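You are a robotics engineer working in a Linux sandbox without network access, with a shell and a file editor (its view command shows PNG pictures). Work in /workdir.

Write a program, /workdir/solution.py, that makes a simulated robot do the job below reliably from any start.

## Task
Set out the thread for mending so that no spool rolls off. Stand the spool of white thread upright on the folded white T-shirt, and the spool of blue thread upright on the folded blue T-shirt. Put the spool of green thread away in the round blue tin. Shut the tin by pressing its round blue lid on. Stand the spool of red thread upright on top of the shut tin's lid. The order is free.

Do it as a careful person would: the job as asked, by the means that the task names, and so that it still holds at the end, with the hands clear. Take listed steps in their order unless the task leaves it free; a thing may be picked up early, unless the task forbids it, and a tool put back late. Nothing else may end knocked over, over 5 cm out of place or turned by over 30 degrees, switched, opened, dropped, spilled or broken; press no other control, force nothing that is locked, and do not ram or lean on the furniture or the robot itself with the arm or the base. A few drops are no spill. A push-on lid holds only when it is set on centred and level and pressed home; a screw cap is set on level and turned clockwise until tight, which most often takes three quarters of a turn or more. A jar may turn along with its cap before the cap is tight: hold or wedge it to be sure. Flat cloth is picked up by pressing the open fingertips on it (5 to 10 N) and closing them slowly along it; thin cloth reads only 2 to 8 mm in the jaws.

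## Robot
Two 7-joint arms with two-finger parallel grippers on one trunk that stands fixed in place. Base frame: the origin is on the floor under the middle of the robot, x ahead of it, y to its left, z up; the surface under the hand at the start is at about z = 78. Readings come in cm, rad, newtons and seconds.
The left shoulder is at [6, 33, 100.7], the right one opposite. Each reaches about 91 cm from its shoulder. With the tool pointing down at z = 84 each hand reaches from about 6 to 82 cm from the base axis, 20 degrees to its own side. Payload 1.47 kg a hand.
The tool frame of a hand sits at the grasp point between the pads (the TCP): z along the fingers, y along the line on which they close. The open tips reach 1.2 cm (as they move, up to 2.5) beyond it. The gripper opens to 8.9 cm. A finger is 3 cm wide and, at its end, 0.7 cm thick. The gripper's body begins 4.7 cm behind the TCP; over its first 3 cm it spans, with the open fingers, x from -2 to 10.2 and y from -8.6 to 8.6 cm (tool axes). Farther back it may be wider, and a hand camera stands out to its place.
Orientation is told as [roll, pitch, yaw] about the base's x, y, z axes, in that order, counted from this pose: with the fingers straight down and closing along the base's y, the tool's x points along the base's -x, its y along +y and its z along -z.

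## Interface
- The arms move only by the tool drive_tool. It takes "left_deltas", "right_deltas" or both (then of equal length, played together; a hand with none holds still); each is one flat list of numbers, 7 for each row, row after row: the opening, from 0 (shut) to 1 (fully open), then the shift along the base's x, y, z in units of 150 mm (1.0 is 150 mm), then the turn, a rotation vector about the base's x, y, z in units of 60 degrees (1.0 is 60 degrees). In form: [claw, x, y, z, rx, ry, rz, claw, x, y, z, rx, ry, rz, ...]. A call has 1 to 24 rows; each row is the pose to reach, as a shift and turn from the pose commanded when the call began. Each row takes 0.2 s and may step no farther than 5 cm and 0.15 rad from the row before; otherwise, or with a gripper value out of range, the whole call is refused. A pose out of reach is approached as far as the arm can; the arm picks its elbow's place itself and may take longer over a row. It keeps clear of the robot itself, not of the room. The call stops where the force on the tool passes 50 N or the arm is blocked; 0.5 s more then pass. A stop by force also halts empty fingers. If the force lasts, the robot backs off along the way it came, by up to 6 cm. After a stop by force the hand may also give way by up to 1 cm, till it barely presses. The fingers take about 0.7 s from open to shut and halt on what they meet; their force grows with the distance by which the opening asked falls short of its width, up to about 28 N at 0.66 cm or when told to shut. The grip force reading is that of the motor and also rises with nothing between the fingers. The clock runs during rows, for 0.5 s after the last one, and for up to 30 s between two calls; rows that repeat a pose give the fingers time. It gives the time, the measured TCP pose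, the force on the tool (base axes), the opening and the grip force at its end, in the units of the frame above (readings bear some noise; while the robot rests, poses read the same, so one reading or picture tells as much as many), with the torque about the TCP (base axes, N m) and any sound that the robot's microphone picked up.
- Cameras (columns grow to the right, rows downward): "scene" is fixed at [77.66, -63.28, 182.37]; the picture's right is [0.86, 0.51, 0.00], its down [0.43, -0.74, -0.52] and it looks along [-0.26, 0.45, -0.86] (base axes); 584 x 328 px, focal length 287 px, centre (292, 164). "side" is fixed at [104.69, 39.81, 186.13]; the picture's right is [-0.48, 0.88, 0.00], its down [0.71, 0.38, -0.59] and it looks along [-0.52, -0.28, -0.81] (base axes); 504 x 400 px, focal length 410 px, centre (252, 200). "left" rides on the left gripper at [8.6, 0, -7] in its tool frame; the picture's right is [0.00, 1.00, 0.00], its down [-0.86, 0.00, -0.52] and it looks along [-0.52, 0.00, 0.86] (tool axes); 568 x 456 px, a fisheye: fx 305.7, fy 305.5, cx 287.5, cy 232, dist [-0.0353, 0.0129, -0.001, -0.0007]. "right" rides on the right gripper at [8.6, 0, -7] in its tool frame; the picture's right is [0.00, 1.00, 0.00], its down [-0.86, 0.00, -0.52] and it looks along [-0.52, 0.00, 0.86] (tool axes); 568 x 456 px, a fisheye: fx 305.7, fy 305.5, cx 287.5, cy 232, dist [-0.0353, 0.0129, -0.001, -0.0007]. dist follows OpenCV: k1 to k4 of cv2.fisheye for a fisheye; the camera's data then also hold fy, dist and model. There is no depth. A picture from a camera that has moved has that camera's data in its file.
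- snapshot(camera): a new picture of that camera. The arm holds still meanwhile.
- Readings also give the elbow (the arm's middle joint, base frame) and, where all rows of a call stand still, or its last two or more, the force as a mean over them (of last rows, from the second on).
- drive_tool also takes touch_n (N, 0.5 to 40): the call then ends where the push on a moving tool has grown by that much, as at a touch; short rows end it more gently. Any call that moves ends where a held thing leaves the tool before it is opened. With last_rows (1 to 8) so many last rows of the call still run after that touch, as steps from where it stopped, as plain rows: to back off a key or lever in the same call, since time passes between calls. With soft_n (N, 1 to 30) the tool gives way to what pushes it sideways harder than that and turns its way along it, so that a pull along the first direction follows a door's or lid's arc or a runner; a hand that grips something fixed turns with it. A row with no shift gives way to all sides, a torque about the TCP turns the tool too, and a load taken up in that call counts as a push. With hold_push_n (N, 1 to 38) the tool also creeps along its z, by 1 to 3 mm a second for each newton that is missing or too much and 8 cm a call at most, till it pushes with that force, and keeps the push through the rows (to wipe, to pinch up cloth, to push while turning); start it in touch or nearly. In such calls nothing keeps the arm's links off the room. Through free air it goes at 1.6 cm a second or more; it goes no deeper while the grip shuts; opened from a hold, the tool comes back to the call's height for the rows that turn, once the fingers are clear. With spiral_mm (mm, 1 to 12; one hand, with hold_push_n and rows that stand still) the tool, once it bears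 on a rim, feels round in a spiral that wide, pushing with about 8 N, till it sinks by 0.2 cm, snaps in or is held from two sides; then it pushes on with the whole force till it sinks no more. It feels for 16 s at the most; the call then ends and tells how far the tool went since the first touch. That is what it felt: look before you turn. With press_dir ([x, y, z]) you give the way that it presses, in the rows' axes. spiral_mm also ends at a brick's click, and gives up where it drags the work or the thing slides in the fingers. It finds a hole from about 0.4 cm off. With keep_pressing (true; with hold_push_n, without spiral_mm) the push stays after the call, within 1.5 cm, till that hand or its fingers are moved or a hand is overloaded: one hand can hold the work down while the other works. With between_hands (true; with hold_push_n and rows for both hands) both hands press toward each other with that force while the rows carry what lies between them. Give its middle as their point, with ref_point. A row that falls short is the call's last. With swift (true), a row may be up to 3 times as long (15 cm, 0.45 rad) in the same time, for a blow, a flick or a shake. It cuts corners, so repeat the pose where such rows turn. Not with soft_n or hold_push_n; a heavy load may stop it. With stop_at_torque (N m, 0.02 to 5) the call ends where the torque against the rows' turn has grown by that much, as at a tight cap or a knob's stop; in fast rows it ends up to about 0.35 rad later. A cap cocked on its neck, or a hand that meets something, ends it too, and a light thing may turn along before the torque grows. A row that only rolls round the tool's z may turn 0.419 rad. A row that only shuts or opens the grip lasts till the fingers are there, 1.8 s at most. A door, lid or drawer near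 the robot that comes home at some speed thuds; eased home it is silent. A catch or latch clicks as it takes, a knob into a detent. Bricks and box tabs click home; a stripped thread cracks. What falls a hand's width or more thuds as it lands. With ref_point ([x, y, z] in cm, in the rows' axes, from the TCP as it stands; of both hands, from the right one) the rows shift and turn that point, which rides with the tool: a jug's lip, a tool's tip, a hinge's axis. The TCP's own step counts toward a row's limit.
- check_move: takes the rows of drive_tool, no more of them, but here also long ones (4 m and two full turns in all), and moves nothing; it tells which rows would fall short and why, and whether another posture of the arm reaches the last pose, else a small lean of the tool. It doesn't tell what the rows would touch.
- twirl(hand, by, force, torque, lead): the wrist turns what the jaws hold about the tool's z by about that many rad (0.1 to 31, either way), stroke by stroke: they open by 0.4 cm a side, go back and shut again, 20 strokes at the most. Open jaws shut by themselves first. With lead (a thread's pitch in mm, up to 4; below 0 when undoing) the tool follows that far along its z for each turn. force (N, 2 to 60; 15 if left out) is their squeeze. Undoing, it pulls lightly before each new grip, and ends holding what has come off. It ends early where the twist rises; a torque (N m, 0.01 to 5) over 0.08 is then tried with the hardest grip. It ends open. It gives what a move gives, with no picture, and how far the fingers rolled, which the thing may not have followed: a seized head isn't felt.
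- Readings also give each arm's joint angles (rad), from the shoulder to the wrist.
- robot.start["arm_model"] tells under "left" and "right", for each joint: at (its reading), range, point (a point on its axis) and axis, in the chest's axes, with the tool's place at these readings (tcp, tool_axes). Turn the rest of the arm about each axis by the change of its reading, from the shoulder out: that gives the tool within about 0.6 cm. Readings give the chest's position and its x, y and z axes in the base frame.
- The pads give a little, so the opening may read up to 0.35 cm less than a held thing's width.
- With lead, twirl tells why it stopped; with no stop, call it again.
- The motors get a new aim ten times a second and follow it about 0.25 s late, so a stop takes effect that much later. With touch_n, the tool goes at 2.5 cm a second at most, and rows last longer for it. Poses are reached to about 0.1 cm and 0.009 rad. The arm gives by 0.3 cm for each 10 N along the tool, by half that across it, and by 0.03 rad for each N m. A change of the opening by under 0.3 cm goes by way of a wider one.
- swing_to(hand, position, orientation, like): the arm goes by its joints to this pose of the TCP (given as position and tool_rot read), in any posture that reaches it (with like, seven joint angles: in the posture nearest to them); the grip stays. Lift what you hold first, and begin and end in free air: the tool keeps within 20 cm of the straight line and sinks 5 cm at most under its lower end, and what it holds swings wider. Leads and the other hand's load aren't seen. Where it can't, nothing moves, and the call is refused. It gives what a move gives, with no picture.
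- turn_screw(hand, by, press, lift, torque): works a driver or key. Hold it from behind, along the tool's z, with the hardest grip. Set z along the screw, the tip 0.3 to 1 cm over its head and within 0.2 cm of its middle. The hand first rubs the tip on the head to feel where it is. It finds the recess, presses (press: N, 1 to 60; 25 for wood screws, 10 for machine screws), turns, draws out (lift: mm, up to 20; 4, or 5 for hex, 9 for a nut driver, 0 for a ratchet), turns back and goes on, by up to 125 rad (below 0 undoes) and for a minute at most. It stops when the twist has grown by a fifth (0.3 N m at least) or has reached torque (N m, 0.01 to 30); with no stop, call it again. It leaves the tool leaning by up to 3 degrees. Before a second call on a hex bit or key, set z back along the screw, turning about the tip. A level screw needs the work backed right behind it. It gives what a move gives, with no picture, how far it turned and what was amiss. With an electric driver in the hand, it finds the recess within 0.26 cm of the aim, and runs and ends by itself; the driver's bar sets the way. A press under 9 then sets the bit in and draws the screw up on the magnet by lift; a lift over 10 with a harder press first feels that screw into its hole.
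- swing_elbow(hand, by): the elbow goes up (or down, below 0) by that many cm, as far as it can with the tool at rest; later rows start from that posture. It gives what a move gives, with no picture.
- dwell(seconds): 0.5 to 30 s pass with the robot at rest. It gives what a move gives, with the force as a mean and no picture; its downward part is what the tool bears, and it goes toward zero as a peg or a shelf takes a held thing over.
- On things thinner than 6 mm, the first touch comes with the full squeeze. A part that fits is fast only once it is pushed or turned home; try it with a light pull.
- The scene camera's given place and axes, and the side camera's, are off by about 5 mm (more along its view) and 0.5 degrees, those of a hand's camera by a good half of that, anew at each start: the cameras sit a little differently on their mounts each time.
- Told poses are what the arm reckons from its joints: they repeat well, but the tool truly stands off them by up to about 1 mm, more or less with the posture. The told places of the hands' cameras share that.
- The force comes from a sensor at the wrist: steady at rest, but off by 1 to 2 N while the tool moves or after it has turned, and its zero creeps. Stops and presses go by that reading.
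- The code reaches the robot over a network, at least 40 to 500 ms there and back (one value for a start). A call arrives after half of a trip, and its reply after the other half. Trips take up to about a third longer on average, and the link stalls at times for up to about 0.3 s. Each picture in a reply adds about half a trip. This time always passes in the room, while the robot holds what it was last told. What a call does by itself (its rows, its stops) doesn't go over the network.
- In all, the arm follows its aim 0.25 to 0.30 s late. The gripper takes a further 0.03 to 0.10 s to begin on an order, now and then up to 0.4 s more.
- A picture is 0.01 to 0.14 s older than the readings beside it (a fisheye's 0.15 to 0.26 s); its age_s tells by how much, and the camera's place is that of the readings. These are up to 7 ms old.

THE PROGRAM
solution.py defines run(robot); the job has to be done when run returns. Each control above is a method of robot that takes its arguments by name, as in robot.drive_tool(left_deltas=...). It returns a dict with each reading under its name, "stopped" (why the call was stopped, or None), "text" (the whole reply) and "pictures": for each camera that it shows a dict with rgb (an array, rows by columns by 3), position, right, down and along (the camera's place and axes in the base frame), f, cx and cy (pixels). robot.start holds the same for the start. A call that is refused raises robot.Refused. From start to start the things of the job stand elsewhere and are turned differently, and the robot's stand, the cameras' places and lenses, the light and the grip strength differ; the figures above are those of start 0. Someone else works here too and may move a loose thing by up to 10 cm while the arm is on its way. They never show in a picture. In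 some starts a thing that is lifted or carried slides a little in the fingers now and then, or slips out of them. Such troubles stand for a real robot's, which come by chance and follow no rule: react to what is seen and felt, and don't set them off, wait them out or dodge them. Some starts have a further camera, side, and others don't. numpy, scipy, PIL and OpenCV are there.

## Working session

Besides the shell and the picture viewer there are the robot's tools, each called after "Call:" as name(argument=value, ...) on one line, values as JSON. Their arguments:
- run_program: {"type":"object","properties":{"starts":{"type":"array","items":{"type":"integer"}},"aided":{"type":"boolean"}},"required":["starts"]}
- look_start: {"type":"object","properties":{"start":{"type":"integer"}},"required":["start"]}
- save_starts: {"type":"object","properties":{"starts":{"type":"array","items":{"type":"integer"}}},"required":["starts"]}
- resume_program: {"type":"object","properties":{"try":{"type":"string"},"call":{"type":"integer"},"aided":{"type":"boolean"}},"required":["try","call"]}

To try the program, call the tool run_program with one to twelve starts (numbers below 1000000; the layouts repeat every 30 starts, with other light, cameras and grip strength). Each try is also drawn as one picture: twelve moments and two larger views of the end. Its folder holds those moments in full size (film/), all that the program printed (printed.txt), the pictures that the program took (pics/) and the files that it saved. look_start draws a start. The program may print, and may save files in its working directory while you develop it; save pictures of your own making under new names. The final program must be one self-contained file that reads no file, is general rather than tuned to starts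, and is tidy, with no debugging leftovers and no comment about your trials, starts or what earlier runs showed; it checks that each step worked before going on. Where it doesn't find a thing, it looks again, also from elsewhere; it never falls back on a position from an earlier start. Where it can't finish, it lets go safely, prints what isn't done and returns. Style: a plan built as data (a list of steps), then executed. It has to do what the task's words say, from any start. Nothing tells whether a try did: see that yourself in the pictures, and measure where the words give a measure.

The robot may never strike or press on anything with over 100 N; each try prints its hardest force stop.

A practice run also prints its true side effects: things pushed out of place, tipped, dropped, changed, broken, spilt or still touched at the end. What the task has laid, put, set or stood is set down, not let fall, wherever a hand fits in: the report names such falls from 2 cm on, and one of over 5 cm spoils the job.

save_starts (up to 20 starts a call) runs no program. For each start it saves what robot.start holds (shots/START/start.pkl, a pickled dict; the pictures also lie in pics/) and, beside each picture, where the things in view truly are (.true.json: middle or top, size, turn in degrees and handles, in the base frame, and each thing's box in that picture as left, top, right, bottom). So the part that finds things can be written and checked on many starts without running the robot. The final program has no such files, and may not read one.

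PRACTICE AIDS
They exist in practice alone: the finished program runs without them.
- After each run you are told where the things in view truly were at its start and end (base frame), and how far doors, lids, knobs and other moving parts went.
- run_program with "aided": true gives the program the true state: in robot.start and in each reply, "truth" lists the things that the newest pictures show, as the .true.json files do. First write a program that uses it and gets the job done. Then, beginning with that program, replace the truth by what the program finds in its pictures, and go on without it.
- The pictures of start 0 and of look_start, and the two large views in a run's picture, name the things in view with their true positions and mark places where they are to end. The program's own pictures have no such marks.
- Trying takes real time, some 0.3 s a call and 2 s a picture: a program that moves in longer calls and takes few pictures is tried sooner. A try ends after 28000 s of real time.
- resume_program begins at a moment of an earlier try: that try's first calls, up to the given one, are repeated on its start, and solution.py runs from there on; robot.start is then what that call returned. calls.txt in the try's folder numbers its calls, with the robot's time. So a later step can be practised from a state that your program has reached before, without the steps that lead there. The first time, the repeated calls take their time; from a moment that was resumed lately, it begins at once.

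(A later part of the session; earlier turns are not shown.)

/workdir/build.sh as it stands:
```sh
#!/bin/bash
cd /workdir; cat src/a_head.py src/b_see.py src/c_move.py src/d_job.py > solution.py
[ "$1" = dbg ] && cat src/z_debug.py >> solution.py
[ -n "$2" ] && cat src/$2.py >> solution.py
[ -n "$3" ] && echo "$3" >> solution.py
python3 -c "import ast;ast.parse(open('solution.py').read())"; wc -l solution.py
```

```bash
cd /workdir && cat src/c_move.py
```

```text
# ---------------------------------------------------------------- moving

class Pose(NamedTuple):
    """A TCP position with the tool's yaw and its lean about the closing line."""
    position: np.ndarray
    yaw: float
    lean: float = 0.0

    @property
    def rotation(self):
        return tool_rotation(self.yaw, self.lean)

    def raised(self, by):
        return self._replace(position=self.position + by * UP)

    def at_z(self, z):
        return self.raised(z - self.position[2])


@cache
def hand_outline(width):
    """Points on the fingers and between their tips, on their links, the camera and the wrist, in the tool's axes."""
    tip, outer = tip_reach(width), width / 2 + FINGER_THICKNESS
    profile = [(0.0, tip), (width / 2, tip), (outer, tip), (outer + 0.2, 0.3), (outer + 1.0, -1.8),
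               (outer + 2.4, -3.3), (7.4, -4.7)]
    points = [(x, side * y, z) for a, b in zip(profile, profile[1:]) for y, z in np.linspace(a, b, 4)
              for x in np.linspace(-1.5, 1.5, 4) for side in (-1, 1)]
    points += product((-2.0, 0.0, 2.0), np.linspace(-7.4, 7.4, 15), [-4.7])
    points += product(np.linspace(3.0, 10.2, 8), np.linspace(-4.0, 4.0, 7), [-5.7])
    points += [(5.0 * x, 5.0 * y, z) for x, y, _ in spokes(16) for z in np.arange(-8.0, -28.0, -2.5)]
    return np.array(points)


class Hand:
    """One arm with its gripper and camera."""

    def __init__(self, robot, name, readings):
        self.robot, self.name, self.readings = robot, name, readings
        self.side = 1.0 if name == "left" else -1.0
        self.shoulder = np.add(readings["chest position"], readings["arm_model"][name]["point"][0])
        self.yaw_aim = readings[f"{name}_tool_rot"][2]
        self.opening = FULL_WIDTH
        self.grip = None
        self.cramped = False
        self.sounds = ""
        self.mount_error = None
        self.first_view = View(readings["pictures"][name], self.position, self.rotation, self.width)

    @property
    def position(self):
        return np.array(self.readings[f"{self.name}_position"], float)

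    @property
    def rotation(self):
        return Rotation.from_euler("xyz", self.readings[f"{self.name}_tool_rot"]).as_matrix() @ TOOL_DOWN

    @property
    def pose(self):
        (_, across_x, _), (_, across_y, _), (camera_z, _, fingers_z) = self.rotation
        yaw = self.yaw_aim + wrapped(np.arctan2(-across_x, across_y) - self.yaw_aim)
        return Pose(self.position, yaw, np.arctan2(camera_z, -fingers_z))

    @property
    def width(self):
        return self.readings[f"{self.name}_width"]

    @property
    def push(self):
        """The upward force on the tool."""
        return self.readings[f"{self.name}_ft_force"][2]

    def yaw_at(self, place, turn=LEAST_TURN):
        """The yaw at which the last joint, over this place, is wound by so much."""
        return np.arctan2(place[1] - self.shoulder[1], place[0] - self.shoulder[0]) + self.side * turn

    def turn_for(self, place, yaw):
        """How far the last joint has to be wound for this yaw over this place."""
        return self.side * (yaw - self.yaw_at(place, 0.0)) % (2 * np.pi)

    def spare_reach(self, pose):
        """By how much the arm could stretch farther at this pose."""
        back = -pose.rotation[:, 2]
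        to_wrist = pose.position + WRIST_LENGTH * back - self.shoulder
        along = to_wrist @ back
        return ARM_LENGTH - np.hypot(along, np.linalg.norm(to_wrist - along * back) - WRIST_OFFSET)

    def reaches(self, pose):
        """Whether the arm reaches this pose and can come down to it from above."""
        return self.spare_reach(pose.at_z(max(pose.position[2] + 6.0, RIM_Z + 6.0))) > 0.5

    def capped(self, pose):
        """The pose, lowered as far as the arm's reach demands."""
        while pose.position[2] > RIM_Z and self.spare_reach(pose) < 0.4:
            pose = pose.raised(-0.5)
        return pose

    def look(self):
        picture = self.robot.snapshot(camera=self.name)["pictures"][self.name]
        shot = picture, self.position, self.rotation, self.width
        if self.mount_error is None:
            self.mount_error = find_mount_error([self.first_view, View(*shot)])
        return View(*shot, self.mount_error)

    def drive(self, rows, **options):
        """Plays rows of (shift, rotation vector); gives the reason if the call was stopped."""
        claw = self.opening / FULL_WIDTH
        flat = [float(x) for shift, turn in rows for x in (claw, *(shift / 15.0), *(turn / (np.pi / 3)))]
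        reply = self.robot.drive_tool(**{f"{self.name}_deltas": flat}, **options)
        self.readings.update(reply)
        self.sounds += " ".join(line for line in reply["text"].splitlines() if line.startswith("heard"))
        return reply["stopped"]

    def hold_still(self, rows=2, **options):
        return self.drive([(np.zeros(3), np.zeros(3))] * rows, **options)

    def follow(self, poses, step, **options):
        """Goes through poses in straight lines; gives the reason if stopped."""
        path = [np.hstack(self.pose)]
        for goal in map(np.hstack, poses):
            change = goal - path[-1]
            count = max(np.linalg.norm(change[:3]) / step, np.linalg.norm(change[3:]) / 0.11, 1.0)
            path += list(np.linspace(path[-1], goal, int(np.ceil(count)) + 1)[1:])
        path = np.array(path[1:] + path[-1:])
        for part in np.array_split(path, int(np.ceil(len(path) / 24))):
            position, rotation = self.position, self.rotation
            rows = [(row[:3] - position, Rotation.from_matrix(tool_rotation(*row[3:]) @ rotation.T).as_rotvec())
                    for row in part]
            if np.any(np.linalg.norm(rows[0], axis=1) > [step + 1.0, 0.145]):
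                self.cramped = True
                return "it fell short"
            self.yaw_aim = part[len(part) // 2, 3]
            stopped = self.drive(rows, **options)
            if stopped:
                return stopped
        return None

    def move(self, *poses, step=1.5):
        """Like follow, but it is a Trouble not to arrive or to lose the held thing."""
        stopped = self.follow(poses, step)
        if not stopped and np.linalg.norm(self.position - poses[-1].position) > 0.3:
            stopped = self.follow(poses[-1:], 1.0)
        self.check_grip()
        if stopped or np.linalg.norm(self.position - poses[-1].position) > 0.8:
            self.cramped |= not stopped
            raise Trouble(f"the {self.name} hand didn't arrive ({stopped or 'it fell short'})")

    def feel_to(self, pose, step=0.5, force=3.0):
        """Goes slowly to a pose and tells whether it touched something on the way."""
        return self.follow([pose], step, touch_n=force) is not None

    def sink_to(self, pose):
        """Goes slowly to a pose; it is a Trouble to touch anything."""
        if np.linalg.norm(self.position - pose.position) > 0.3 and self.feel_to(pose):
            self.check_grip()
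            raise Trouble(f"something is in the {self.name} hand's way")

    def travel(self, goal, heights, margin, step):
        """Crosses to above a pose, no higher than it takes for hand and load to clear the heights by a margin."""
        outline = hand_outline(round(max(self.width, self.opening), 1))
        if self.grip:
            outline = np.concatenate([outline, self.grip.load])
        start, end = np.hstack(self.pose), np.hstack(goal)
        count = max(apart(start, end) / step, np.linalg.norm((end - start)[3:]) / 0.11, 1.0)
        poses = [Pose(row[:3], *row[3:]) for row in np.linspace(start, end, int(np.ceil(count)) + 1)]
        places = np.array([pose.position for pose in poses])
        needed = places[:, 2] + margin - Terrain(heights, 2.0).headroom(
            np.array([pose.position + outline @ pose.rotation.T for pose in poses]))
        arriving = apart(places, end) < TIN_RADIUS
        needed[arriving] = np.maximum.accumulate(needed[arriving])
        levels = np.maximum((needed - apart(places[:, None], places)).max(1), places[:, 2])
        poses = [self.capped(pose.at_z(z)) for pose, z in zip(poses, levels)]
        if poses[0].position[2] > start[2] + 0.3:
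            self.move(poses[0], step=1.2)
        self.move(*poses[1:], step=1.25 * step)

    def set_opening(self, opening):
        self.opening = opening
        if self.hold_still():
            self.hold_still()

    def check_grip(self):
        if self.grip and abs(self.width - self.grip.span) > 0.65:
            raise Trouble(f"the {self.name} hand doesn't hold the {self.grip.thing} (any more)")

    def go_high(self, spot, yaw):
        """Rises and goes to a high spot, given as for the left hand."""
        pose = Pose(np.multiply(spot, [1.0, self.side, 1.0]), self.side * yaw)
        if np.linalg.norm(self.position - pose.position) > 1.0:
            if self.position[2] < SAFE_Z - 1.0 and self.follow([self.capped(self.pose.at_z(SAFE_Z))], 1.5):
                raise Trouble(f"the {self.name} hand can't rise")
            self.opening = FULL_WIDTH
            self.move(pose, step=3.8)

    def change_posture(self):
        """Takes the shoulder's other posture for the same pose, in which its first joint ends elsewhere."""
        self.cramped = False
        first, second, third, *others = self.readings[f"{self.name}_joint angles"]
        like = np.clip([wrapped(first + np.pi), -second, wrapped(third + np.pi), *others], -3.0, 3.0)
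        self.readings.update(self.robot.swing_to(
            hand=self.name, position=self.position.tolist(), orientation=self.readings[f"{self.name}_tool_rot"],
            like=like.tolist()))
```

```bash
cd /workdir && sed -n 1,310p src/d_job.py
```

```text
# ---------------------------------------------------------------- choosing grips

@dataclass
class Grip:
    """A way to take hold of a thing, with what is needed to carry it and set it down."""
    thing: str
    pose: Pose
    opening: float
    span: float
    centre: np.ndarray
    body: np.ndarray
    tipping: float = 0.0
    cost: float = 0.0
    lying_axis: np.ndarray = None

    @property
    def upright(self):
        """Whether the thing is set down standing."""
        return self.lying_axis is None

    @property
    def load(self):
        """Points on the held thing, in the tool's axes."""
        return (self.body - self.pose.position) @ self.pose.rotation

    def move_by(self, shift):
        self.pose = self.pose._replace(position=self.pose.position + shift)
        self.centre, self.body = self.centre + shift, self.body + shift

    def put_pose(self, centre, yaw):
        """The tool's pose that brings the thing's middle to this point, tipped as planned."""
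        lean = self.pose.lean + self.tipping
        offset = (self.centre - self.pose.position) @ self.pose.rotation * [1.0, 0.0, 1.0]
        return Pose(centre - tool_rotation(yaw, lean) @ offset, yaw, lean)


def body_points(thing, radii, levels):
    """Rings of points about a round thing's axis."""
    across = unit(np.cross(thing.axis, [0.6, 0.8, 0.001]))
    rays = spokes(32)[:, :2] @ [across, np.cross(thing.axis, across)]
    return np.concatenate([thing.centre + r * rays + level * thing.axis for r, level in product(radii, levels)])


def lowest_tcp(lean):
    """The TCP's height over a surface at which the shut fingertips just clear it."""
    return 0.3 + tip_reach(0.0) * np.cos(lean) + FINGER_WIDTH / 2 * abs(np.sin(lean))


def spool_grip(spool, pose, opening, span=2.6, tipping=0.0, cost=0.0, lying_axis=None):
    body = body_points(spool, [SPOOL_RADIUS], [-SPOOL_HEIGHT / 2, 0.0, SPOOL_HEIGHT / 2])
    return Grip(f"{spool.colour} spool", pose, opening, span, spool.centre, body, tipping,
                cost - 0.03 * (opening - span), lying_axis)


def facing(hand, spool, quarter):
    """Over a lying spool, the yaw so many quarter turns from having the camera at its top end.

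    Gives the yaw, the camera's side and the spool's slope toward it; or None if the wrist doesn't turn so far.
    """
    turn = hand.turn_for(spool.centre, np.arctan2(-spool.axis[1], -spool.axis[0]) + quarter * np.pi / 2)
    if not LEAST_TURN <= turn <= MOST_TURN:
        return None
    yaw = hand.yaw_at(spool.centre, turn)
    camera_side = tool_rotation(yaw, 0.0)[:, 0]
    return yaw, camera_side, np.arcsin(spool.axis[2] * (spool.axis @ camera_side))


def standing_grips(hand, spool):
    """Groups of grips on a standing spool; those of a group differ only in yaw and opening."""
    for lean, shallow in product(REACHING_LEANS, (0.0, 0.7, 1.4)):
        tcp = spool.centre + (lowest_tcp(lean) + 0.2 + shallow - SPOOL_HEIGHT / 2) * UP
        yield [spool_grip(spool, Pose(tcp, hand.yaw_at(tcp, turn), lean), opening,
                          cost=0.3 * shallow - lean + 0.2 * (turn - LEAST_TURN))
               for turn in HANDY_TURNS for opening in (4.4, 5.2, 6.0)]


def raising_grips(hand, spool, quarters):
    """Groups of grips on one end of a lying spool, by which it is tipped upright."""
    for yaw, camera_side, slope in filter(None, (facing(hand, spool, quarter) for quarter in quarters)):
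        tcp = spool.centre + 1.7 * camera_side + (lowest_tcp(RAISING_LEAN) + 1.7 * slope - SPOOL_RADIUS) * UP
        if slope > -0.15:
            yield [spool_grip(spool, Pose(tcp, yaw, RAISING_LEAN), opening, tipping=np.pi / 2 - slope)
                   for opening in (4.4, 5.2, 6.0)]


def lying_grips(hand, spool):
    """Groups of grips that leave a spool lying: end to end, or on a flange, since a pad jams between the two."""
    for quarter in range(4):
        if not facing(hand, spool, quarter):
            continue
        yaw, camera_side, slope = facing(hand, spool, quarter)
        span, shifts = (SPOOL_HEIGHT, (0.0, 0.8, -0.8)) if quarter % 2 else (2.6, (1.2, -1.2))
        for lean, shift in product((0.0, -0.3, 0.3, -0.5), shifts):
            tcp = spool.centre + (shift - 1.4 * np.tan(lean)) * camera_side
            tcp += (lowest_tcp(lean) + abs(slope) - SPOOL_RADIUS) * UP
            yield [spool_grip(spool, Pose(tcp + shallow * UP, yaw, lean), span + gap, span, -slope,
                              abs(lean) + 0.3 * abs(shift) + shallow, spool.axis)
                   for gap in (1.6, 2.4, 3.2) for shallow in (0.0, 0.8)]


def knob_grip(lid, yaw, lean, tilt=0.0):
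    """A grip on the knob of a lid that is tilted by so much about the closing line."""
    tcp = lid.centre + lowest_tcp(lean - tilt) * lid.axis
    tcp += np.tan(tilt - lean) * 1.8 * tool_rotation(yaw, tilt)[:, 0]
    body = body_points(lid, np.linspace(1.0, LID_RADIUS, 6), [-LID_HEIGHT])
    return Grip("lid", Pose(tcp, yaw, lean), 5.2, 2 * KNOB_RADIUS, lid.centre, body, tipping=-tilt)


class Chooser:
    """Picks the grips and set-downs that leave the hand most room."""
    MARGINS = (0.2, 0.4, 0.6, 0.8, 1.2)

    def __init__(self, scene, name, thing):
        heights = scene.heights(without=name, surveyed_to=thing.centre[0] + 8.0)
        self.terrains = [Terrain(heights, margin) for margin in self.MARGINS]

    def room(self, hand, pose, opening):
        """The widest margin that the hand keeps at a pose, or -inf if it is out of reach or touches."""
        if not hand.reaches(pose):
            return -np.inf
        points = pose.position + hand_outline(opening) @ pose.rotation.T
        return max((margin for margin, terrain in zip(self.MARGINS, self.terrains) if terrain.headroom(points) > 0.1),
                   default=-np.inf)

    def best_grip(self, hand, grips):
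        """The best of these grips, as (merit, grip)."""
        return max(((min(self.room(hand, g.pose, g.opening), (g.opening - g.span) / 2) - g.cost, g) for g in grips),
                   key=itemgetter(0))

    def raising_merit(self, hand, spool):
        """How well a lying spool could be stood up, taken over both of its ends."""
        return np.mean([max([-2.0] + [self.best_grip(hand, grips)[0] for grips in raising_grips(hand, spool, [end])])
                        for end in (0, 2)])

    def best_put(self, hand, grip, places, final):
        """The best pose for setting a spool down at one of the places, as (merit, pose).

        Unless the place is final, a spool that is laid down has to lie ready for being stood up.
        """
        best = -np.inf, None
        for (rank, place), turn in product(enumerate(places), HANDY_TURNS[::2]):
            centre = place + (SPOOL_HEIGHT / 2 if grip.upright else SPOOL_RADIUS) * UP
            pose = grip.put_pose(centre, hand.yaw_at(place, turn))
            awkward = abs(wrapped(turn - SIDEWAYS_TURN, np.pi)) if pose.lean > 0.5 else turn - LEAST_TURN
            merit = self.room(hand, pose, grip.span + RELEASE_GAP) - 0.4 * awkward - 0.02 * rank
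            if merit > best[0] and not (final or grip.upright):
                axis = pose.rotation @ grip.pose.rotation.T @ grip.lying_axis
                merit += self.raising_merit(hand, Sighting(centre, unit(axis * [1, 1, 0]), 1.0)) - 1.5
            best = max(best, (merit, pose), key=itemgetter(0))
        return best

    def best_move(self, hands, spool, grips_for, places_for, final):
        """The best (hand, grip, places) out of grips_for(hand, spool) and places_for(hand); or None."""
        best, best_merit = None, -np.inf
        for hand in hands:
            places = places_for(hand)
            stretch = 0.01 * max((apart(hand.shoulder, place) for place in [spool.centre, *places[:1]]))
            for grips in grips_for(hand, spool):
                merit, grip = self.best_grip(hand, grips)
                if merit - stretch > best_merit:
                    merit += 0.5 * (self.best_put(hand, grip, places, final)[0] - self.MARGINS[-1]) - stretch
                    if merit > best_merit:
                        best, best_merit = (hand, grip, places), merit
        return best


# ---------------------------------------------------------------- the job

class Job:
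    """Carries out the plan's steps and keeps track of which of them hold."""

    def __init__(self, robot):
        readings = dict(robot.start)
        self.robot = robot
        self.hands = [Hand(robot, name, readings) for name in ("left", "right")]
        self.scene = Scene()
        self.done = set()
        self.in_sight = set()
        self.last_seen = {}
        self.doubted_tin = np.zeros(3)

    # -------- looking

    def survey(self):
        """Frees the hands, looks over the table, and takes back the steps that no longer hold."""
        scene = self.scene
        self.free_hands()
        views = [hand.look() for hand in self.hands]
        others = list(product(OTHER_OUTLOOKS, self.hands))
        while not self.note_fixtures(views):
            if not others:
                raise Trouble("the tin, its lid or a shirt is nowhere to be seen")
            outlook, hand = others.pop(0)
            self.use(hand).go_high(*outlook)
            views.append(hand.look())
        self.in_sight = scene.note_spools(views, COLOURS - self.done)
        for step in PLAN:
            spool = scene.spools.get(step.name)
            if spool and step.name not in self.in_sight | self.done:
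                self.last_seen.setdefault(step.name, scene.spools.pop(step.name).centre)
            elif step.name in self.in_sight and not scene.is_on(step.target, spool):
                self.done -= {step.name, "check"}
        if not scene.shut:
            self.done -= {"lid", "check"}

    def note_fixtures(self, views):
        """Notes shirts, tin and lid; tells whether the places of all are known. The lid may hide the tin."""
        scene = self.scene
        scene.note_shirts(views)
        tin_seen = not scene.shut and scene.note_tin(views)
        if not scene.note_lid(views):
            return False
        return len(scene.shirts) == 2 and (tin_seen or scene.tin is not None and not scene.lid_lies_flat)

    def check_tin(self):
        """It is a Trouble if the fixed camera shows the tin elsewhere, unless a survey has already disproved that."""
        tin = self.scene.tin
        view = FixedView(self.robot.snapshot(camera="scene")["pictures"]["scene"])
        if apart(tin, self.doubted_tin) > 2.0 and shows_tin_moved(view, tin):
            self.doubted_tin = tin
            raise Trouble("the tin seems to have been moved")

    def look_over(self, place):
        """A close picture of a place, by the nearer hand."""
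        hand = self.use(min(self.hands, key=lambda hand: apart(hand.shoulder, place)))
        hand.opening = FULL_WIDTH
        pose = Pose(at_height(place, TABLE_Z + 14.0), hand.yaw_at(place))
        while not hand.reaches(pose):
            pose = pose._replace(position=pose.position + unit((hand.shoulder - place) * [1, 1, 0]))
        self.travel(hand, pose)
        return hand.look()

    def search(self, colour):
        """Looks closely from spot to spot till it finds a spool, beginning where it is likeliest."""
        scene = self.scene
        likely = [self.last_seen.pop(colour)] if colour in self.last_seen else []
        likely += [spool.centre for spool in scene.unnamed]
        spots = [at_height(corners.mean(0), TABLE_Z) for corners in scene.shirts.values()] + [scene.tin]
        spots += [at_height((scene.tin[0] + x, y), TABLE_Z) for x, y in product((-11, 11), range(-54, 55, 18))]
        first = (likely + spots)[0]
        for spot in likely + sorted(spots, key=lambda spot: (spot[1] * first[1] < 0, apart(spot, first))):
            if colour in scene.note_spools([self.look_over(spot)], {colour}, spot):
                return
        raise Trouble(f"the {colour} spool is nowhere to be seen")

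    def sees_spool(self, view, colour, place):
        """Tells whether a close view shows the spool near this place, or the tin hides it; else it is forgotten."""
        if colour in self.scene.note_spools([view], {colour}, place):
            return True
        if colour in self.scene.spools and self.scene.tin_hides(view, place):
            return True
        self.scene.spools.pop(colour, None)
        self.last_seen[colour] = place
        self.done -= {colour, "check"}
        return False

    # -------- handling

    def use(self, hand):
        """Moves the other hand out of this one's way."""
        for other in self.hands:
            if other is not hand:
                other.go_high(*ASIDE)
        return hand

    def travel(self, hand, pose):
        """Brings a hand to above a pose: briskly when empty, gently and low when it carries something."""
        if hand.grip is None:
            hand.travel(pose, self.scene.heights(), margin=5.5, step=2.6)
        elif hand.grip.thing == "lid":
            hand.travel(pose, self.scene.heights(without="lid"), margin=1.6, step=1.6)
        else:
            hand.travel(pose, self.scene.heights(), margin=3.0, step=1.6)

    def hover(self, hand, pose):
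        """Brings the empty hand to a pose and takes a picture."""
        pose = hand.capped(pose)
        if apart(hand.position, pose.position) > 1.5 or abs(hand.pose.yaw - pose.yaw) + abs(hand.pose.lean - pose.lean) > 0.2:
            self.travel(hand, pose)
        hand.sink_to(pose)
        return hand.look()

    def take(self, hand, grip):
        """Comes down round a thing and shuts the fingers on it."""
        self.check_tin()
        if hand.feel_to(grip.pose):
            if hand.position[2] > grip.pose.position[2] + 1.0:
                raise Trouble(f"the fingers met something over the {grip.thing}")
            hand.move(hand.pose.raised(0.6))
        hand.grip = grip
        hand.set_opening(0.0)
        grip.pose = hand.pose
        hand.check_grip()

    def set_down(self, hand, pose):
        """Lowers the held thing till it bears on something, opens the fingers and draws them up."""
        if hand.position[2] > pose.position[2] + 4.0:
            hand.sink_to(pose.raised(3.5))
        touched = hand.feel_to(pose.raised(-1.0), step=0.25)
        hand.check_grip()
        if not touched:
            raise Trouble(f"there is nothing under the {hand.grip.thing}")
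        self.release(hand)

    def release(self, hand):
        span, hand.grip = hand.grip.span, None
        hand.set_opening(span + RELEASE_GAP)
        hand.move(hand.pose.raised(3.0), step=0.8)

    def free_hands(self):
```

```bash
cd /workdir && sed -n 311,610p src/d_job.py; cat src/z_debug.py; cat lg.sh
```

```text
        """Sets down what a hand still holds, where it took it if it can, and parks both hands."""
        for hand in self.hands:
            if hand.grip and hand.width > 1.0:
                hand.grip.span = hand.width
                try:
                    self.travel(hand, hand.grip.pose.at_z(hand.position[2] + 4.0))
                    self.set_down(hand, hand.grip.pose)
                except Trouble:
                    if hand.grip and hand.width > 1.0:
                        hand.feel_to(hand.pose.at_z(TABLE_Z))
            if hand.grip:
                self.last_seen[hand.grip.thing.split()[0]] = hand.position
                self.release(hand)
        for hand in sorted(self.hands, key=lambda hand: hand.position[2]):
            hand.go_high(*PARK)
            if hand.cramped:
                self.use(hand).change_posture()
        for hand in self.hands:
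            hand.go_high(*PARK)

    # -------- spools

    def choose_move(self, spool, target, any_end):
        """How to get a spool to its target; if it lies or is too far from it, first to a free place."""
        def on_target(hand):
            return scene.places_for(target)

        def on_the_way(hand):
            last = min(self.hands, key=lambda other: apart(other.shoulder, on_target(other)[0]))
            return [place for place in scene.free_places(spool)
                    if all(apart(h.shoulder, place) < EASY_REACH for h in (hand, last))][:10]

        scene = self.scene
        chooser = Chooser(scene, spool.colour, spool)
        if spool.upright:
            ways = [(standing_grips, on_target)] * bool(target) + [(standing_grips, on_the_way)]
        else:
            raising = partial(raising_grips, quarters=(0, 2) if any_end else (0,))
            ways = [(lying_grips, on_target)] * (target == "tin") + [(raising, on_the_way), (lying_grips, on_the_way)]
        for grips_for, places_for in ways:
            move = chooser.best_move(self.hands, spool, grips_for, places_for, places_for is on_target)
            if move:
                return *move, places_for is on_target
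        return None

    def approach_spool(self, colour, target):
        """Brings a hand close over a spool that two looks have shown in the same place; gives the move, or None."""
        for attempt in range(6):
            if colour not in self.scene.spools:
                self.search(colour)
            spool = self.scene.spools[colour]
            move = self.choose_move(spool, target, attempt > 2)
            if move is None:
                return None
            hand, grip = move[:2]
            self.use(hand).opening = grip.opening
            for height in (8.5, 4.6):
                if not self.sees_spool(self.hover(hand, grip.pose.raised(height)), colour, spool.centre):
                    break
                seen = self.scene.spools[colour]
                shift, alike = seen.centre - spool.centre, seen.axis @ spool.axis
                needs_hole = grip.upright and attempt <= 2
                if np.linalg.norm(shift) > 0.9 or (alike if needs_hole else abs(alike)) < 0.98:
                    break
                spool = seen
                grip.move_by(shift)
            else:
                if Chooser(self.scene, colour, spool).room(hand, grip.pose, grip.opening) > 0.0:
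                    return move
        raise Trouble(f"the {colour} spool doesn't keep its place")

    def aim_spool(self, hand, target, places):
        """Carries the held spool over a place, following a tin that has moved; gives the pose for setting it down."""
        scene = self.scene
        for _ in range(4):
            chooser = Chooser(scene, None, Sighting(places[0], UP, 1.0))
            pose = chooser.best_put(hand, hand.grip, places, bool(target))[1]
            if pose is None:
                break
            if apart(hand.position, pose.position) < 1.0 and abs(hand.pose.yaw - pose.yaw) < 0.1:
                return pose
            self.travel(hand, pose.raised(3.0))
            if target not in ("tin", "lid"):
                return pose
            view = hand.look()
            if not (scene.note_tin([view]) if target == "tin" else scene.note_lid([view], scene.lid.centre)):
                raise Trouble(f"the {target} is not where it was")
            places = sorted(scene.places_for(target), key=lambda place: apart(place, hand.position))[:1]
        raise Trouble(f"there is no way to set the {hand.grip.thing} down")

    def move_spool(self, colour, target):
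        """Takes a spool to its target, or a stage toward it; tells whether it is seen on the target afterwards."""
        scene = self.scene
        move = self.approach_spool(colour, target)
        if move is None:
            if scene.is_on(target, scene.spools[colour]):
                return True
            raise Trouble(f"no hand can take the {colour} spool where it is")
        hand, grip, places, direct = move
        self.take(hand, grip)
        del scene.spools[colour]
        pose = self.aim_spool(hand, target if direct else None, places)
        self.set_down(hand, pose)
        hand.move(hand.capped(pose.raised(8.5)))
        if pose.lean > 0.5:
            hand.move(hand.capped(Pose(hand.position + 2.0 * UP, pose.yaw)))
        return self.sees_spool(hand.look(), colour, pose.position) and scene.is_on(target, scene.spools[colour])

    def place_spool(self, step):
        return self.move_spool(step.name, step.target)

    def check_spools(self, step):
        """Looks closely at the standing spools that the survey didn't show."""
        for other in PLAN:
            if other.name in step.after and other.name not in self.in_sight:
                place = self.scene.spools[other.name].centre
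                if not (self.sees_spool(self.look_over(place), other.name, place)
                        and self.scene.is_on(other.target, self.scene.spools[other.name])):
                    self.done.discard(other.name)
        return self.done.issuperset(step.after)

    # -------- the lid

    def take_lid(self, choose):
        """Takes the lid by its knob once two looks have shown it in the same place; choose() gives hand and grip."""
        scene = self.scene
        for _ in range(6):
            hand, grip = choose()
            self.use(hand).opening = grip.opening
            for height in (6.0, 3.0):
                lid = scene.lid
                if not scene.note_lid([self.hover(hand, grip.pose.raised(height))], lid.centre):
                    raise Trouble("the lid is not where it was")
                shift = scene.lid.centre - lid.centre
                if np.linalg.norm(shift) > 0.9 or scene.lid.axis @ lid.axis < 0.985:
                    break
                grip.move_by(shift)
            else:
                tare = hand.push
                self.take(hand, grip)
                return hand, tare
        raise Trouble("the lid doesn't keep its place")

    def lid_is_fast(self, hand, tare):
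        """Pulls the lid up a little: if it is fast, the tin's weight hangs on it, and it is set back."""
        pose = hand.pose
        hand.follow([pose.raised(0.8 + ARM_GIVE * max(hand.push - tare, 0.0))], step=0.2)
        hand.hold_still(4)
        if tare - hand.push < LID_WEIGHT + 0.8:
            return False
        hand.feel_to(pose.raised(-0.3), step=0.15)
        return True

    def lay_lid_flat(self):
        """Takes a lid that rests on or against something and lays it back on the table; tells if it was shut."""
        def choose():
            lid = scene.lid
            downhill, tilt = np.arctan2(lid.axis[1], lid.axis[0]), np.arccos(lid.axis[2])
            options = []
            for hand in self.hands:
                turns = [LEAST_TURN] * 2 if lid.upright else [hand.turn_for(lid.centre, downhill + a) for a in (0, np.pi)]
                for turn, lean in zip(turns, (tilt, -tilt)):
                    grip = knob_grip(lid, hand.yaw_at(lid.centre, turn), lean, lean)
                    if LEAST_TURN <= turn <= MOST_TURN and hand.reaches(Pose(scene.lid_place + 4.0 * UP, 0.0)):
                        options.append((hand.spare_reach(grip.pose.raised(10.0)) - 2.0 * turn, hand, grip))
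            if not options:
                raise Trouble("no hand can take the lid where it is")
            return max(options, key=itemgetter(0))[1:]

        scene = self.scene
        hand, tare = self.take_lid(choose)
        if scene.lid.upright and self.lid_is_fast(hand, tare):
            self.release(hand)
            return True
        places = raster(1.0, scene.lid_place, 6.0).reshape(-1, 3)
        headroom = Terrain(scene.heights(without="lid"), LID_RADIUS + 0.8).headroom(places[:, None])
        place = places[(headroom - 0.05 * apart(places, scene.lid_place)).argmax()]
        pose = hand.grip.put_pose(at_height(place, LOOSE_LID_Z), hand.yaw_at(place))
        hand.move(hand.capped(hand.pose.raised(5.0)), step=0.8)
        self.travel(hand, pose.raised(2.0))
        self.set_down(hand, pose)
        return False

    def press_lid_on(self):
        """Measures the tin, fetches the lid, sets it on and presses it home; tells whether it is fast."""
        def choose():
            places = scene.lid.centre, scene.tin
            hands = sorted(self.hands, key=lambda hand: apart(hand.shoulder, places).max())
            for lean, hand in product(REACHING_LEANS, hands):
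                yaw = hand.side * max(hand.side * hand.yaw_at(place) for place in places)
                grip = knob_grip(scene.lid, yaw, lean)
                if hand.reaches(grip.pose) and hand.reaches(grip.put_pose(scene.tin - 2.0 * UP, yaw)):
                    return hand, grip
            raise Trouble("no hand reaches both the lid and the tin")

        scene = self.scene
        hand, grip = choose()
        self.use(hand).opening = grip.opening
        self.measure_tin(hand, grip.pose)
        hand, tare = self.take_lid(choose)
        if not scene.lid_lies_flat:
            raise Trouble("the lid doesn't lie flat")
        grip = hand.grip
        home = grip.put_pose(at_height(scene.tin, SHUT_LID_Z), grip.pose.yaw)
        over = home.raised(LID_HEIGHT + 1.6)
        hand.move(hand.capped(hand.pose.at_z(over.position[2])), step=1.2)
        self.travel(hand, over)
        hand.sounds = ""
        touched = hand.feel_to(home.raised(-0.5), step=0.25, force=4.0)
        hand.check_grip()
        if not touched or hand.position[2] > home.position[2] + 1.25:
            raise Trouble("the lid doesn't settle on the rim")
        for force in (16.0, 28.0):
            hand.hold_still(6, hold_push_n=force, press_dir=[0.0, 0.0, -1.0])
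            if "snap" in hand.sounds:
                break
        else:
            if not self.lid_is_fast(hand, tare):
                raise Trouble("the lid doesn't snap on")
        self.release(hand)
        return True

    def measure_tin(self, hand, like):
        """Measures the rim from right above it, and makes sure that the green spool alone is inside."""
        scene = self.scene
        for _ in range(4):
            before = scene.tin
            view = self.hover(hand, like._replace(position=before + 6.0 * UP))
            if not scene.note_tin([view]):
                raise Trouble("the tin is not where it was")
            if apart(before, scene.tin) < 1.0:
                break
        self.sees_spool(view, "green", scene.tin)
        if [colour for colour, spool in scene.spools.items() if scene.is_on("tin", spool)] != ["green"]:
            raise Trouble("the tin doesn't hold the green spool alone")

    def shut_tin(self, step):
        """Shuts the tin, or clears the way for that; tells whether it is shut."""
        scene = self.scene
        for colour, spool in scene.spools.items():
            if scene.lid_lies_flat and apart(spool.centre, scene.lid.centre) < LID_RADIUS:
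                self.move_spool(colour, None)
                return False
        scene.shut = self.press_lid_on() if scene.lid_lies_flat else self.lay_lid_flat()
        return scene.shut


@dataclass(frozen=True)
class Step:
    """One step of the plan; its action tells whether the step now holds."""
    name: str
    words: str
    action: Callable
    target: str = None
    after: tuple = ()


PLAN = [
    Step("white", "stand the white spool on the white shirt", Job.place_spool, target="white"),
    Step("blue", "stand the blue spool on the blue shirt", Job.place_spool, target="blue"),
    Step("green", "put the green spool in the tin", Job.place_spool, target="tin"),
    Step("lid", "press the lid on the tin", Job.shut_tin, after=("green",)),
    Step("red", "stand the red spool on the shut tin's lid", Job.place_spool, target="lid", after=("lid",)),
    Step("check", "see that the spools still stand", Job.check_spools, after=("white", "blue", "red")),
]


def run(robot):
    job = Job(robot)
    troubles = Counter()
    for _ in range(MOST_ROUNDS):
        step = None
        try:
            job.survey()
            ready = [s for s in PLAN
                     if s.name not in job.done and job.done.issuperset(s.after) and troubles[s] < MOST_TROUBLES]
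            if not ready:
                break
            step = min(ready, key=lambda s: troubles[s] // 2)
            if step.action(job, step):
                job.done.add(step.name)
        except (Trouble, robot.Refused) as trouble:
            print(f"Trouble while trying to {step.words if step else 'survey the table'}: {trouble}")
            troubles[step] += 1
            if troubles[None] >= MOST_TROUBLES:
                break
    try:
        job.free_hands()
    except (Trouble, robot.Refused) as trouble:
        print(f"Trouble while parking the hands: {trouble}")
    undone = [step.words for step in PLAN if step.name not in job.done]
    print("Not done: " + "; ".join(undone) if undone else "All done.")


# ---- development only
import pickle, traceback, time as _time
np.set_printoptions(precision=2, suppress=True)
_run = run
class _Spy:
    def __init__(s, r):
        s.r, s.start, s.Refused, s.last, s.n = r, r.start, r.Refused, {}, 0
    def truth(s, rep):
        T = rep.get('truth')
        if T is None: return
        T = T['things'] if isinstance(T, dict) else T
        out = []
        for t in T:
            if t['name'] in ('lid', 'thread spool', 'sewing tin', 'folded t-shirt'):
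                k = (t['name'], tuple(t['centre']), t.get('tilt'))
                if k not in s.last: s.last[k] = 1; out.append('%s%s/%s' % (t['name'].split()[-1], t['centre'], t.get('tilt')))
        if out: print('    TRUE', *out)
    def __getattr__(s, name):
        def call(**kw):
            s.n += 1
            rep = getattr(s.r, name)(**kw)
            if name == 'drive_tool':
                for h in ('left', 'right'):
                    if h + '_deltas' in kw:
                        extra = [l[:110] for l in rep['text'].split('\n') if not l.startswith(('left', 'right', 'chest', 'clock'))]
                        print('  #%d %s t%s n%d' % (s.n, h[0], rep['clock'], len(kw[h + '_deltas']) // 7), rep[h + '_position'], rep[h + '_tool_rot'], 'F', rep[h + '_ft_force'], 'w', rep[h + '_width'], 'q', np.round(rep[h + '_joint angles'], 1)[[0, 1, 2, 6]].tolist(), extra or '')
            else:
                print('  #%d %s' % (s.n, name), kw if name == 'snapshot' else rep.get('text', '')[-200:])
            s.truth(rep)
            if name == 'snapshot': s.last_picture = rep['pictures']
            return rep
        return call
_look = Hand.look
def _saved_look(self):
    v = _look(self)
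    T = self.robot.__dict__.get('last_truth')
    pickle.dump((self.robot.last_picture[self.name], v.tcp, v.rotation, v.width, self.mount_error, T), open('view_%03d_%s.pkl' % (self.robot.n, self.name), 'wb'))
    return v
Hand.look = _saved_look
def _logged(cls, name, show):
    f = getattr(cls, name)
    def g(self, *a, **k):
        t0 = _time.process_time(); r = f(self, *a, **k)
        print(name, '%.1fs' % (_time.process_time() - t0), show(self, r, *a))
        return r
    setattr(cls, name, g)
_sg = lambda s: s and '%s%s%s%.2f' % (s.colour or '', s.centre, '' if s.upright else s.axis, s.score)
_logged(Scene, 'note_spools', lambda s, r, *a: ' '.join(_sg(s.spools[c]) for c in r) + ' unnamed ' + ' '.join(map(_sg, s.unnamed)))
_logged(Scene, 'note_lid', lambda s, r, *a: r and _sg(s.lid))
_logged(Scene, 'note_tin', lambda s, r, *a: r and (s.tin, [t and round(float(t.score), 2) for t in _tins[-len(a[0]):]]))
_tins = []
_ft = find_tin
def find_tin(v):
    _tins.append(_ft(v)); return _tins[-1]
_logged(Scene, 'note_shirts', lambda s, r, *a: [c.mean(0) for c in s.shirts.values()])
_logged(Job, 'choose_move', lambda s, r, *a: r and (r[0].name, r[1].pose.position, round(r[0].turn_for(r[1].centre, r[1].pose.yaw), 2), r[1].pose.lean, r[1].opening, r[1].upright, r[2][0], r[3]))
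_logged(Job, 'lid_is_fast', lambda s, r, *a: r)
_stm = shows_tin_moved
def shows_tin_moved(view, tin):
    f = view.search(TIN_OUTLINE, raster(0.4, tin, 13.0) + (RIM_Z - TABLE_Z) * UP, UP, 2)
    print('tin_from_afar', [((g.centre - tin)[:2], round(float(g.score), 2)) for g in f])
    return _stm(view, tin)
_truth = _Spy.truth
def _keep(s, rep):
    if rep.get('truth') is not None: s.last_truth = rep['truth']
    _truth(s, rep)
_Spy.truth = _keep
import builtins
_log = open('log.txt', 'w')
def print(*a):
    builtins.print(*a, file=_log, flush=True)
    line = ' '.join(map(str, a))
    if line.startswith(('TROUBLE', 'Trouble', 'Not done', 'All done')): builtins.print(line.replace('Trouble while trying to ','T: ')[:170])
def run(robot):
    spy = _Spy(robot); spy.truth(robot.start)
    if 'left' not in (robot.start.get('pictures') or {}) or 'right' not in robot.start['pictures']:
        spy.start = dict(robot.start, pictures={h: robot.snapshot(camera=h)['pictures'][h] for h in ('left', 'right')})
    try:
        if '_prelude' in globals(): _prelude(spy)
        _run(spy)
    except Exception:
        print(traceback.format_exc()); builtins.print('CRASH', traceback.format_exc()[-300:])
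#!/bin/bash
# brief log: decisions and truth
grep -v -e '^  #' -e note_shirts -e tin_from_afar -e "^note_tin" -e "^note_lid" $1/log.txt | sed -e 's/np.float64//g; s/np.True_/T/; s/array//g; s/ unnamed $//' | cut -c1-${2:-170}
```

```bash
cd /workdir && ./build.sh dbg && awk 'length>120{print FILENAME": "FNR": "length}' src/a_head.py src/b_see.py src/c_move.py src/d_job.py; python3 -m pyflakes solution.py 2>&1 | head
```

```text
1542 solution.py
src/b_see.py: 83: 122
src/d_job.py: 278: 126
src/d_job.py: 471: 122
python3.13: No module named pyflakes
```

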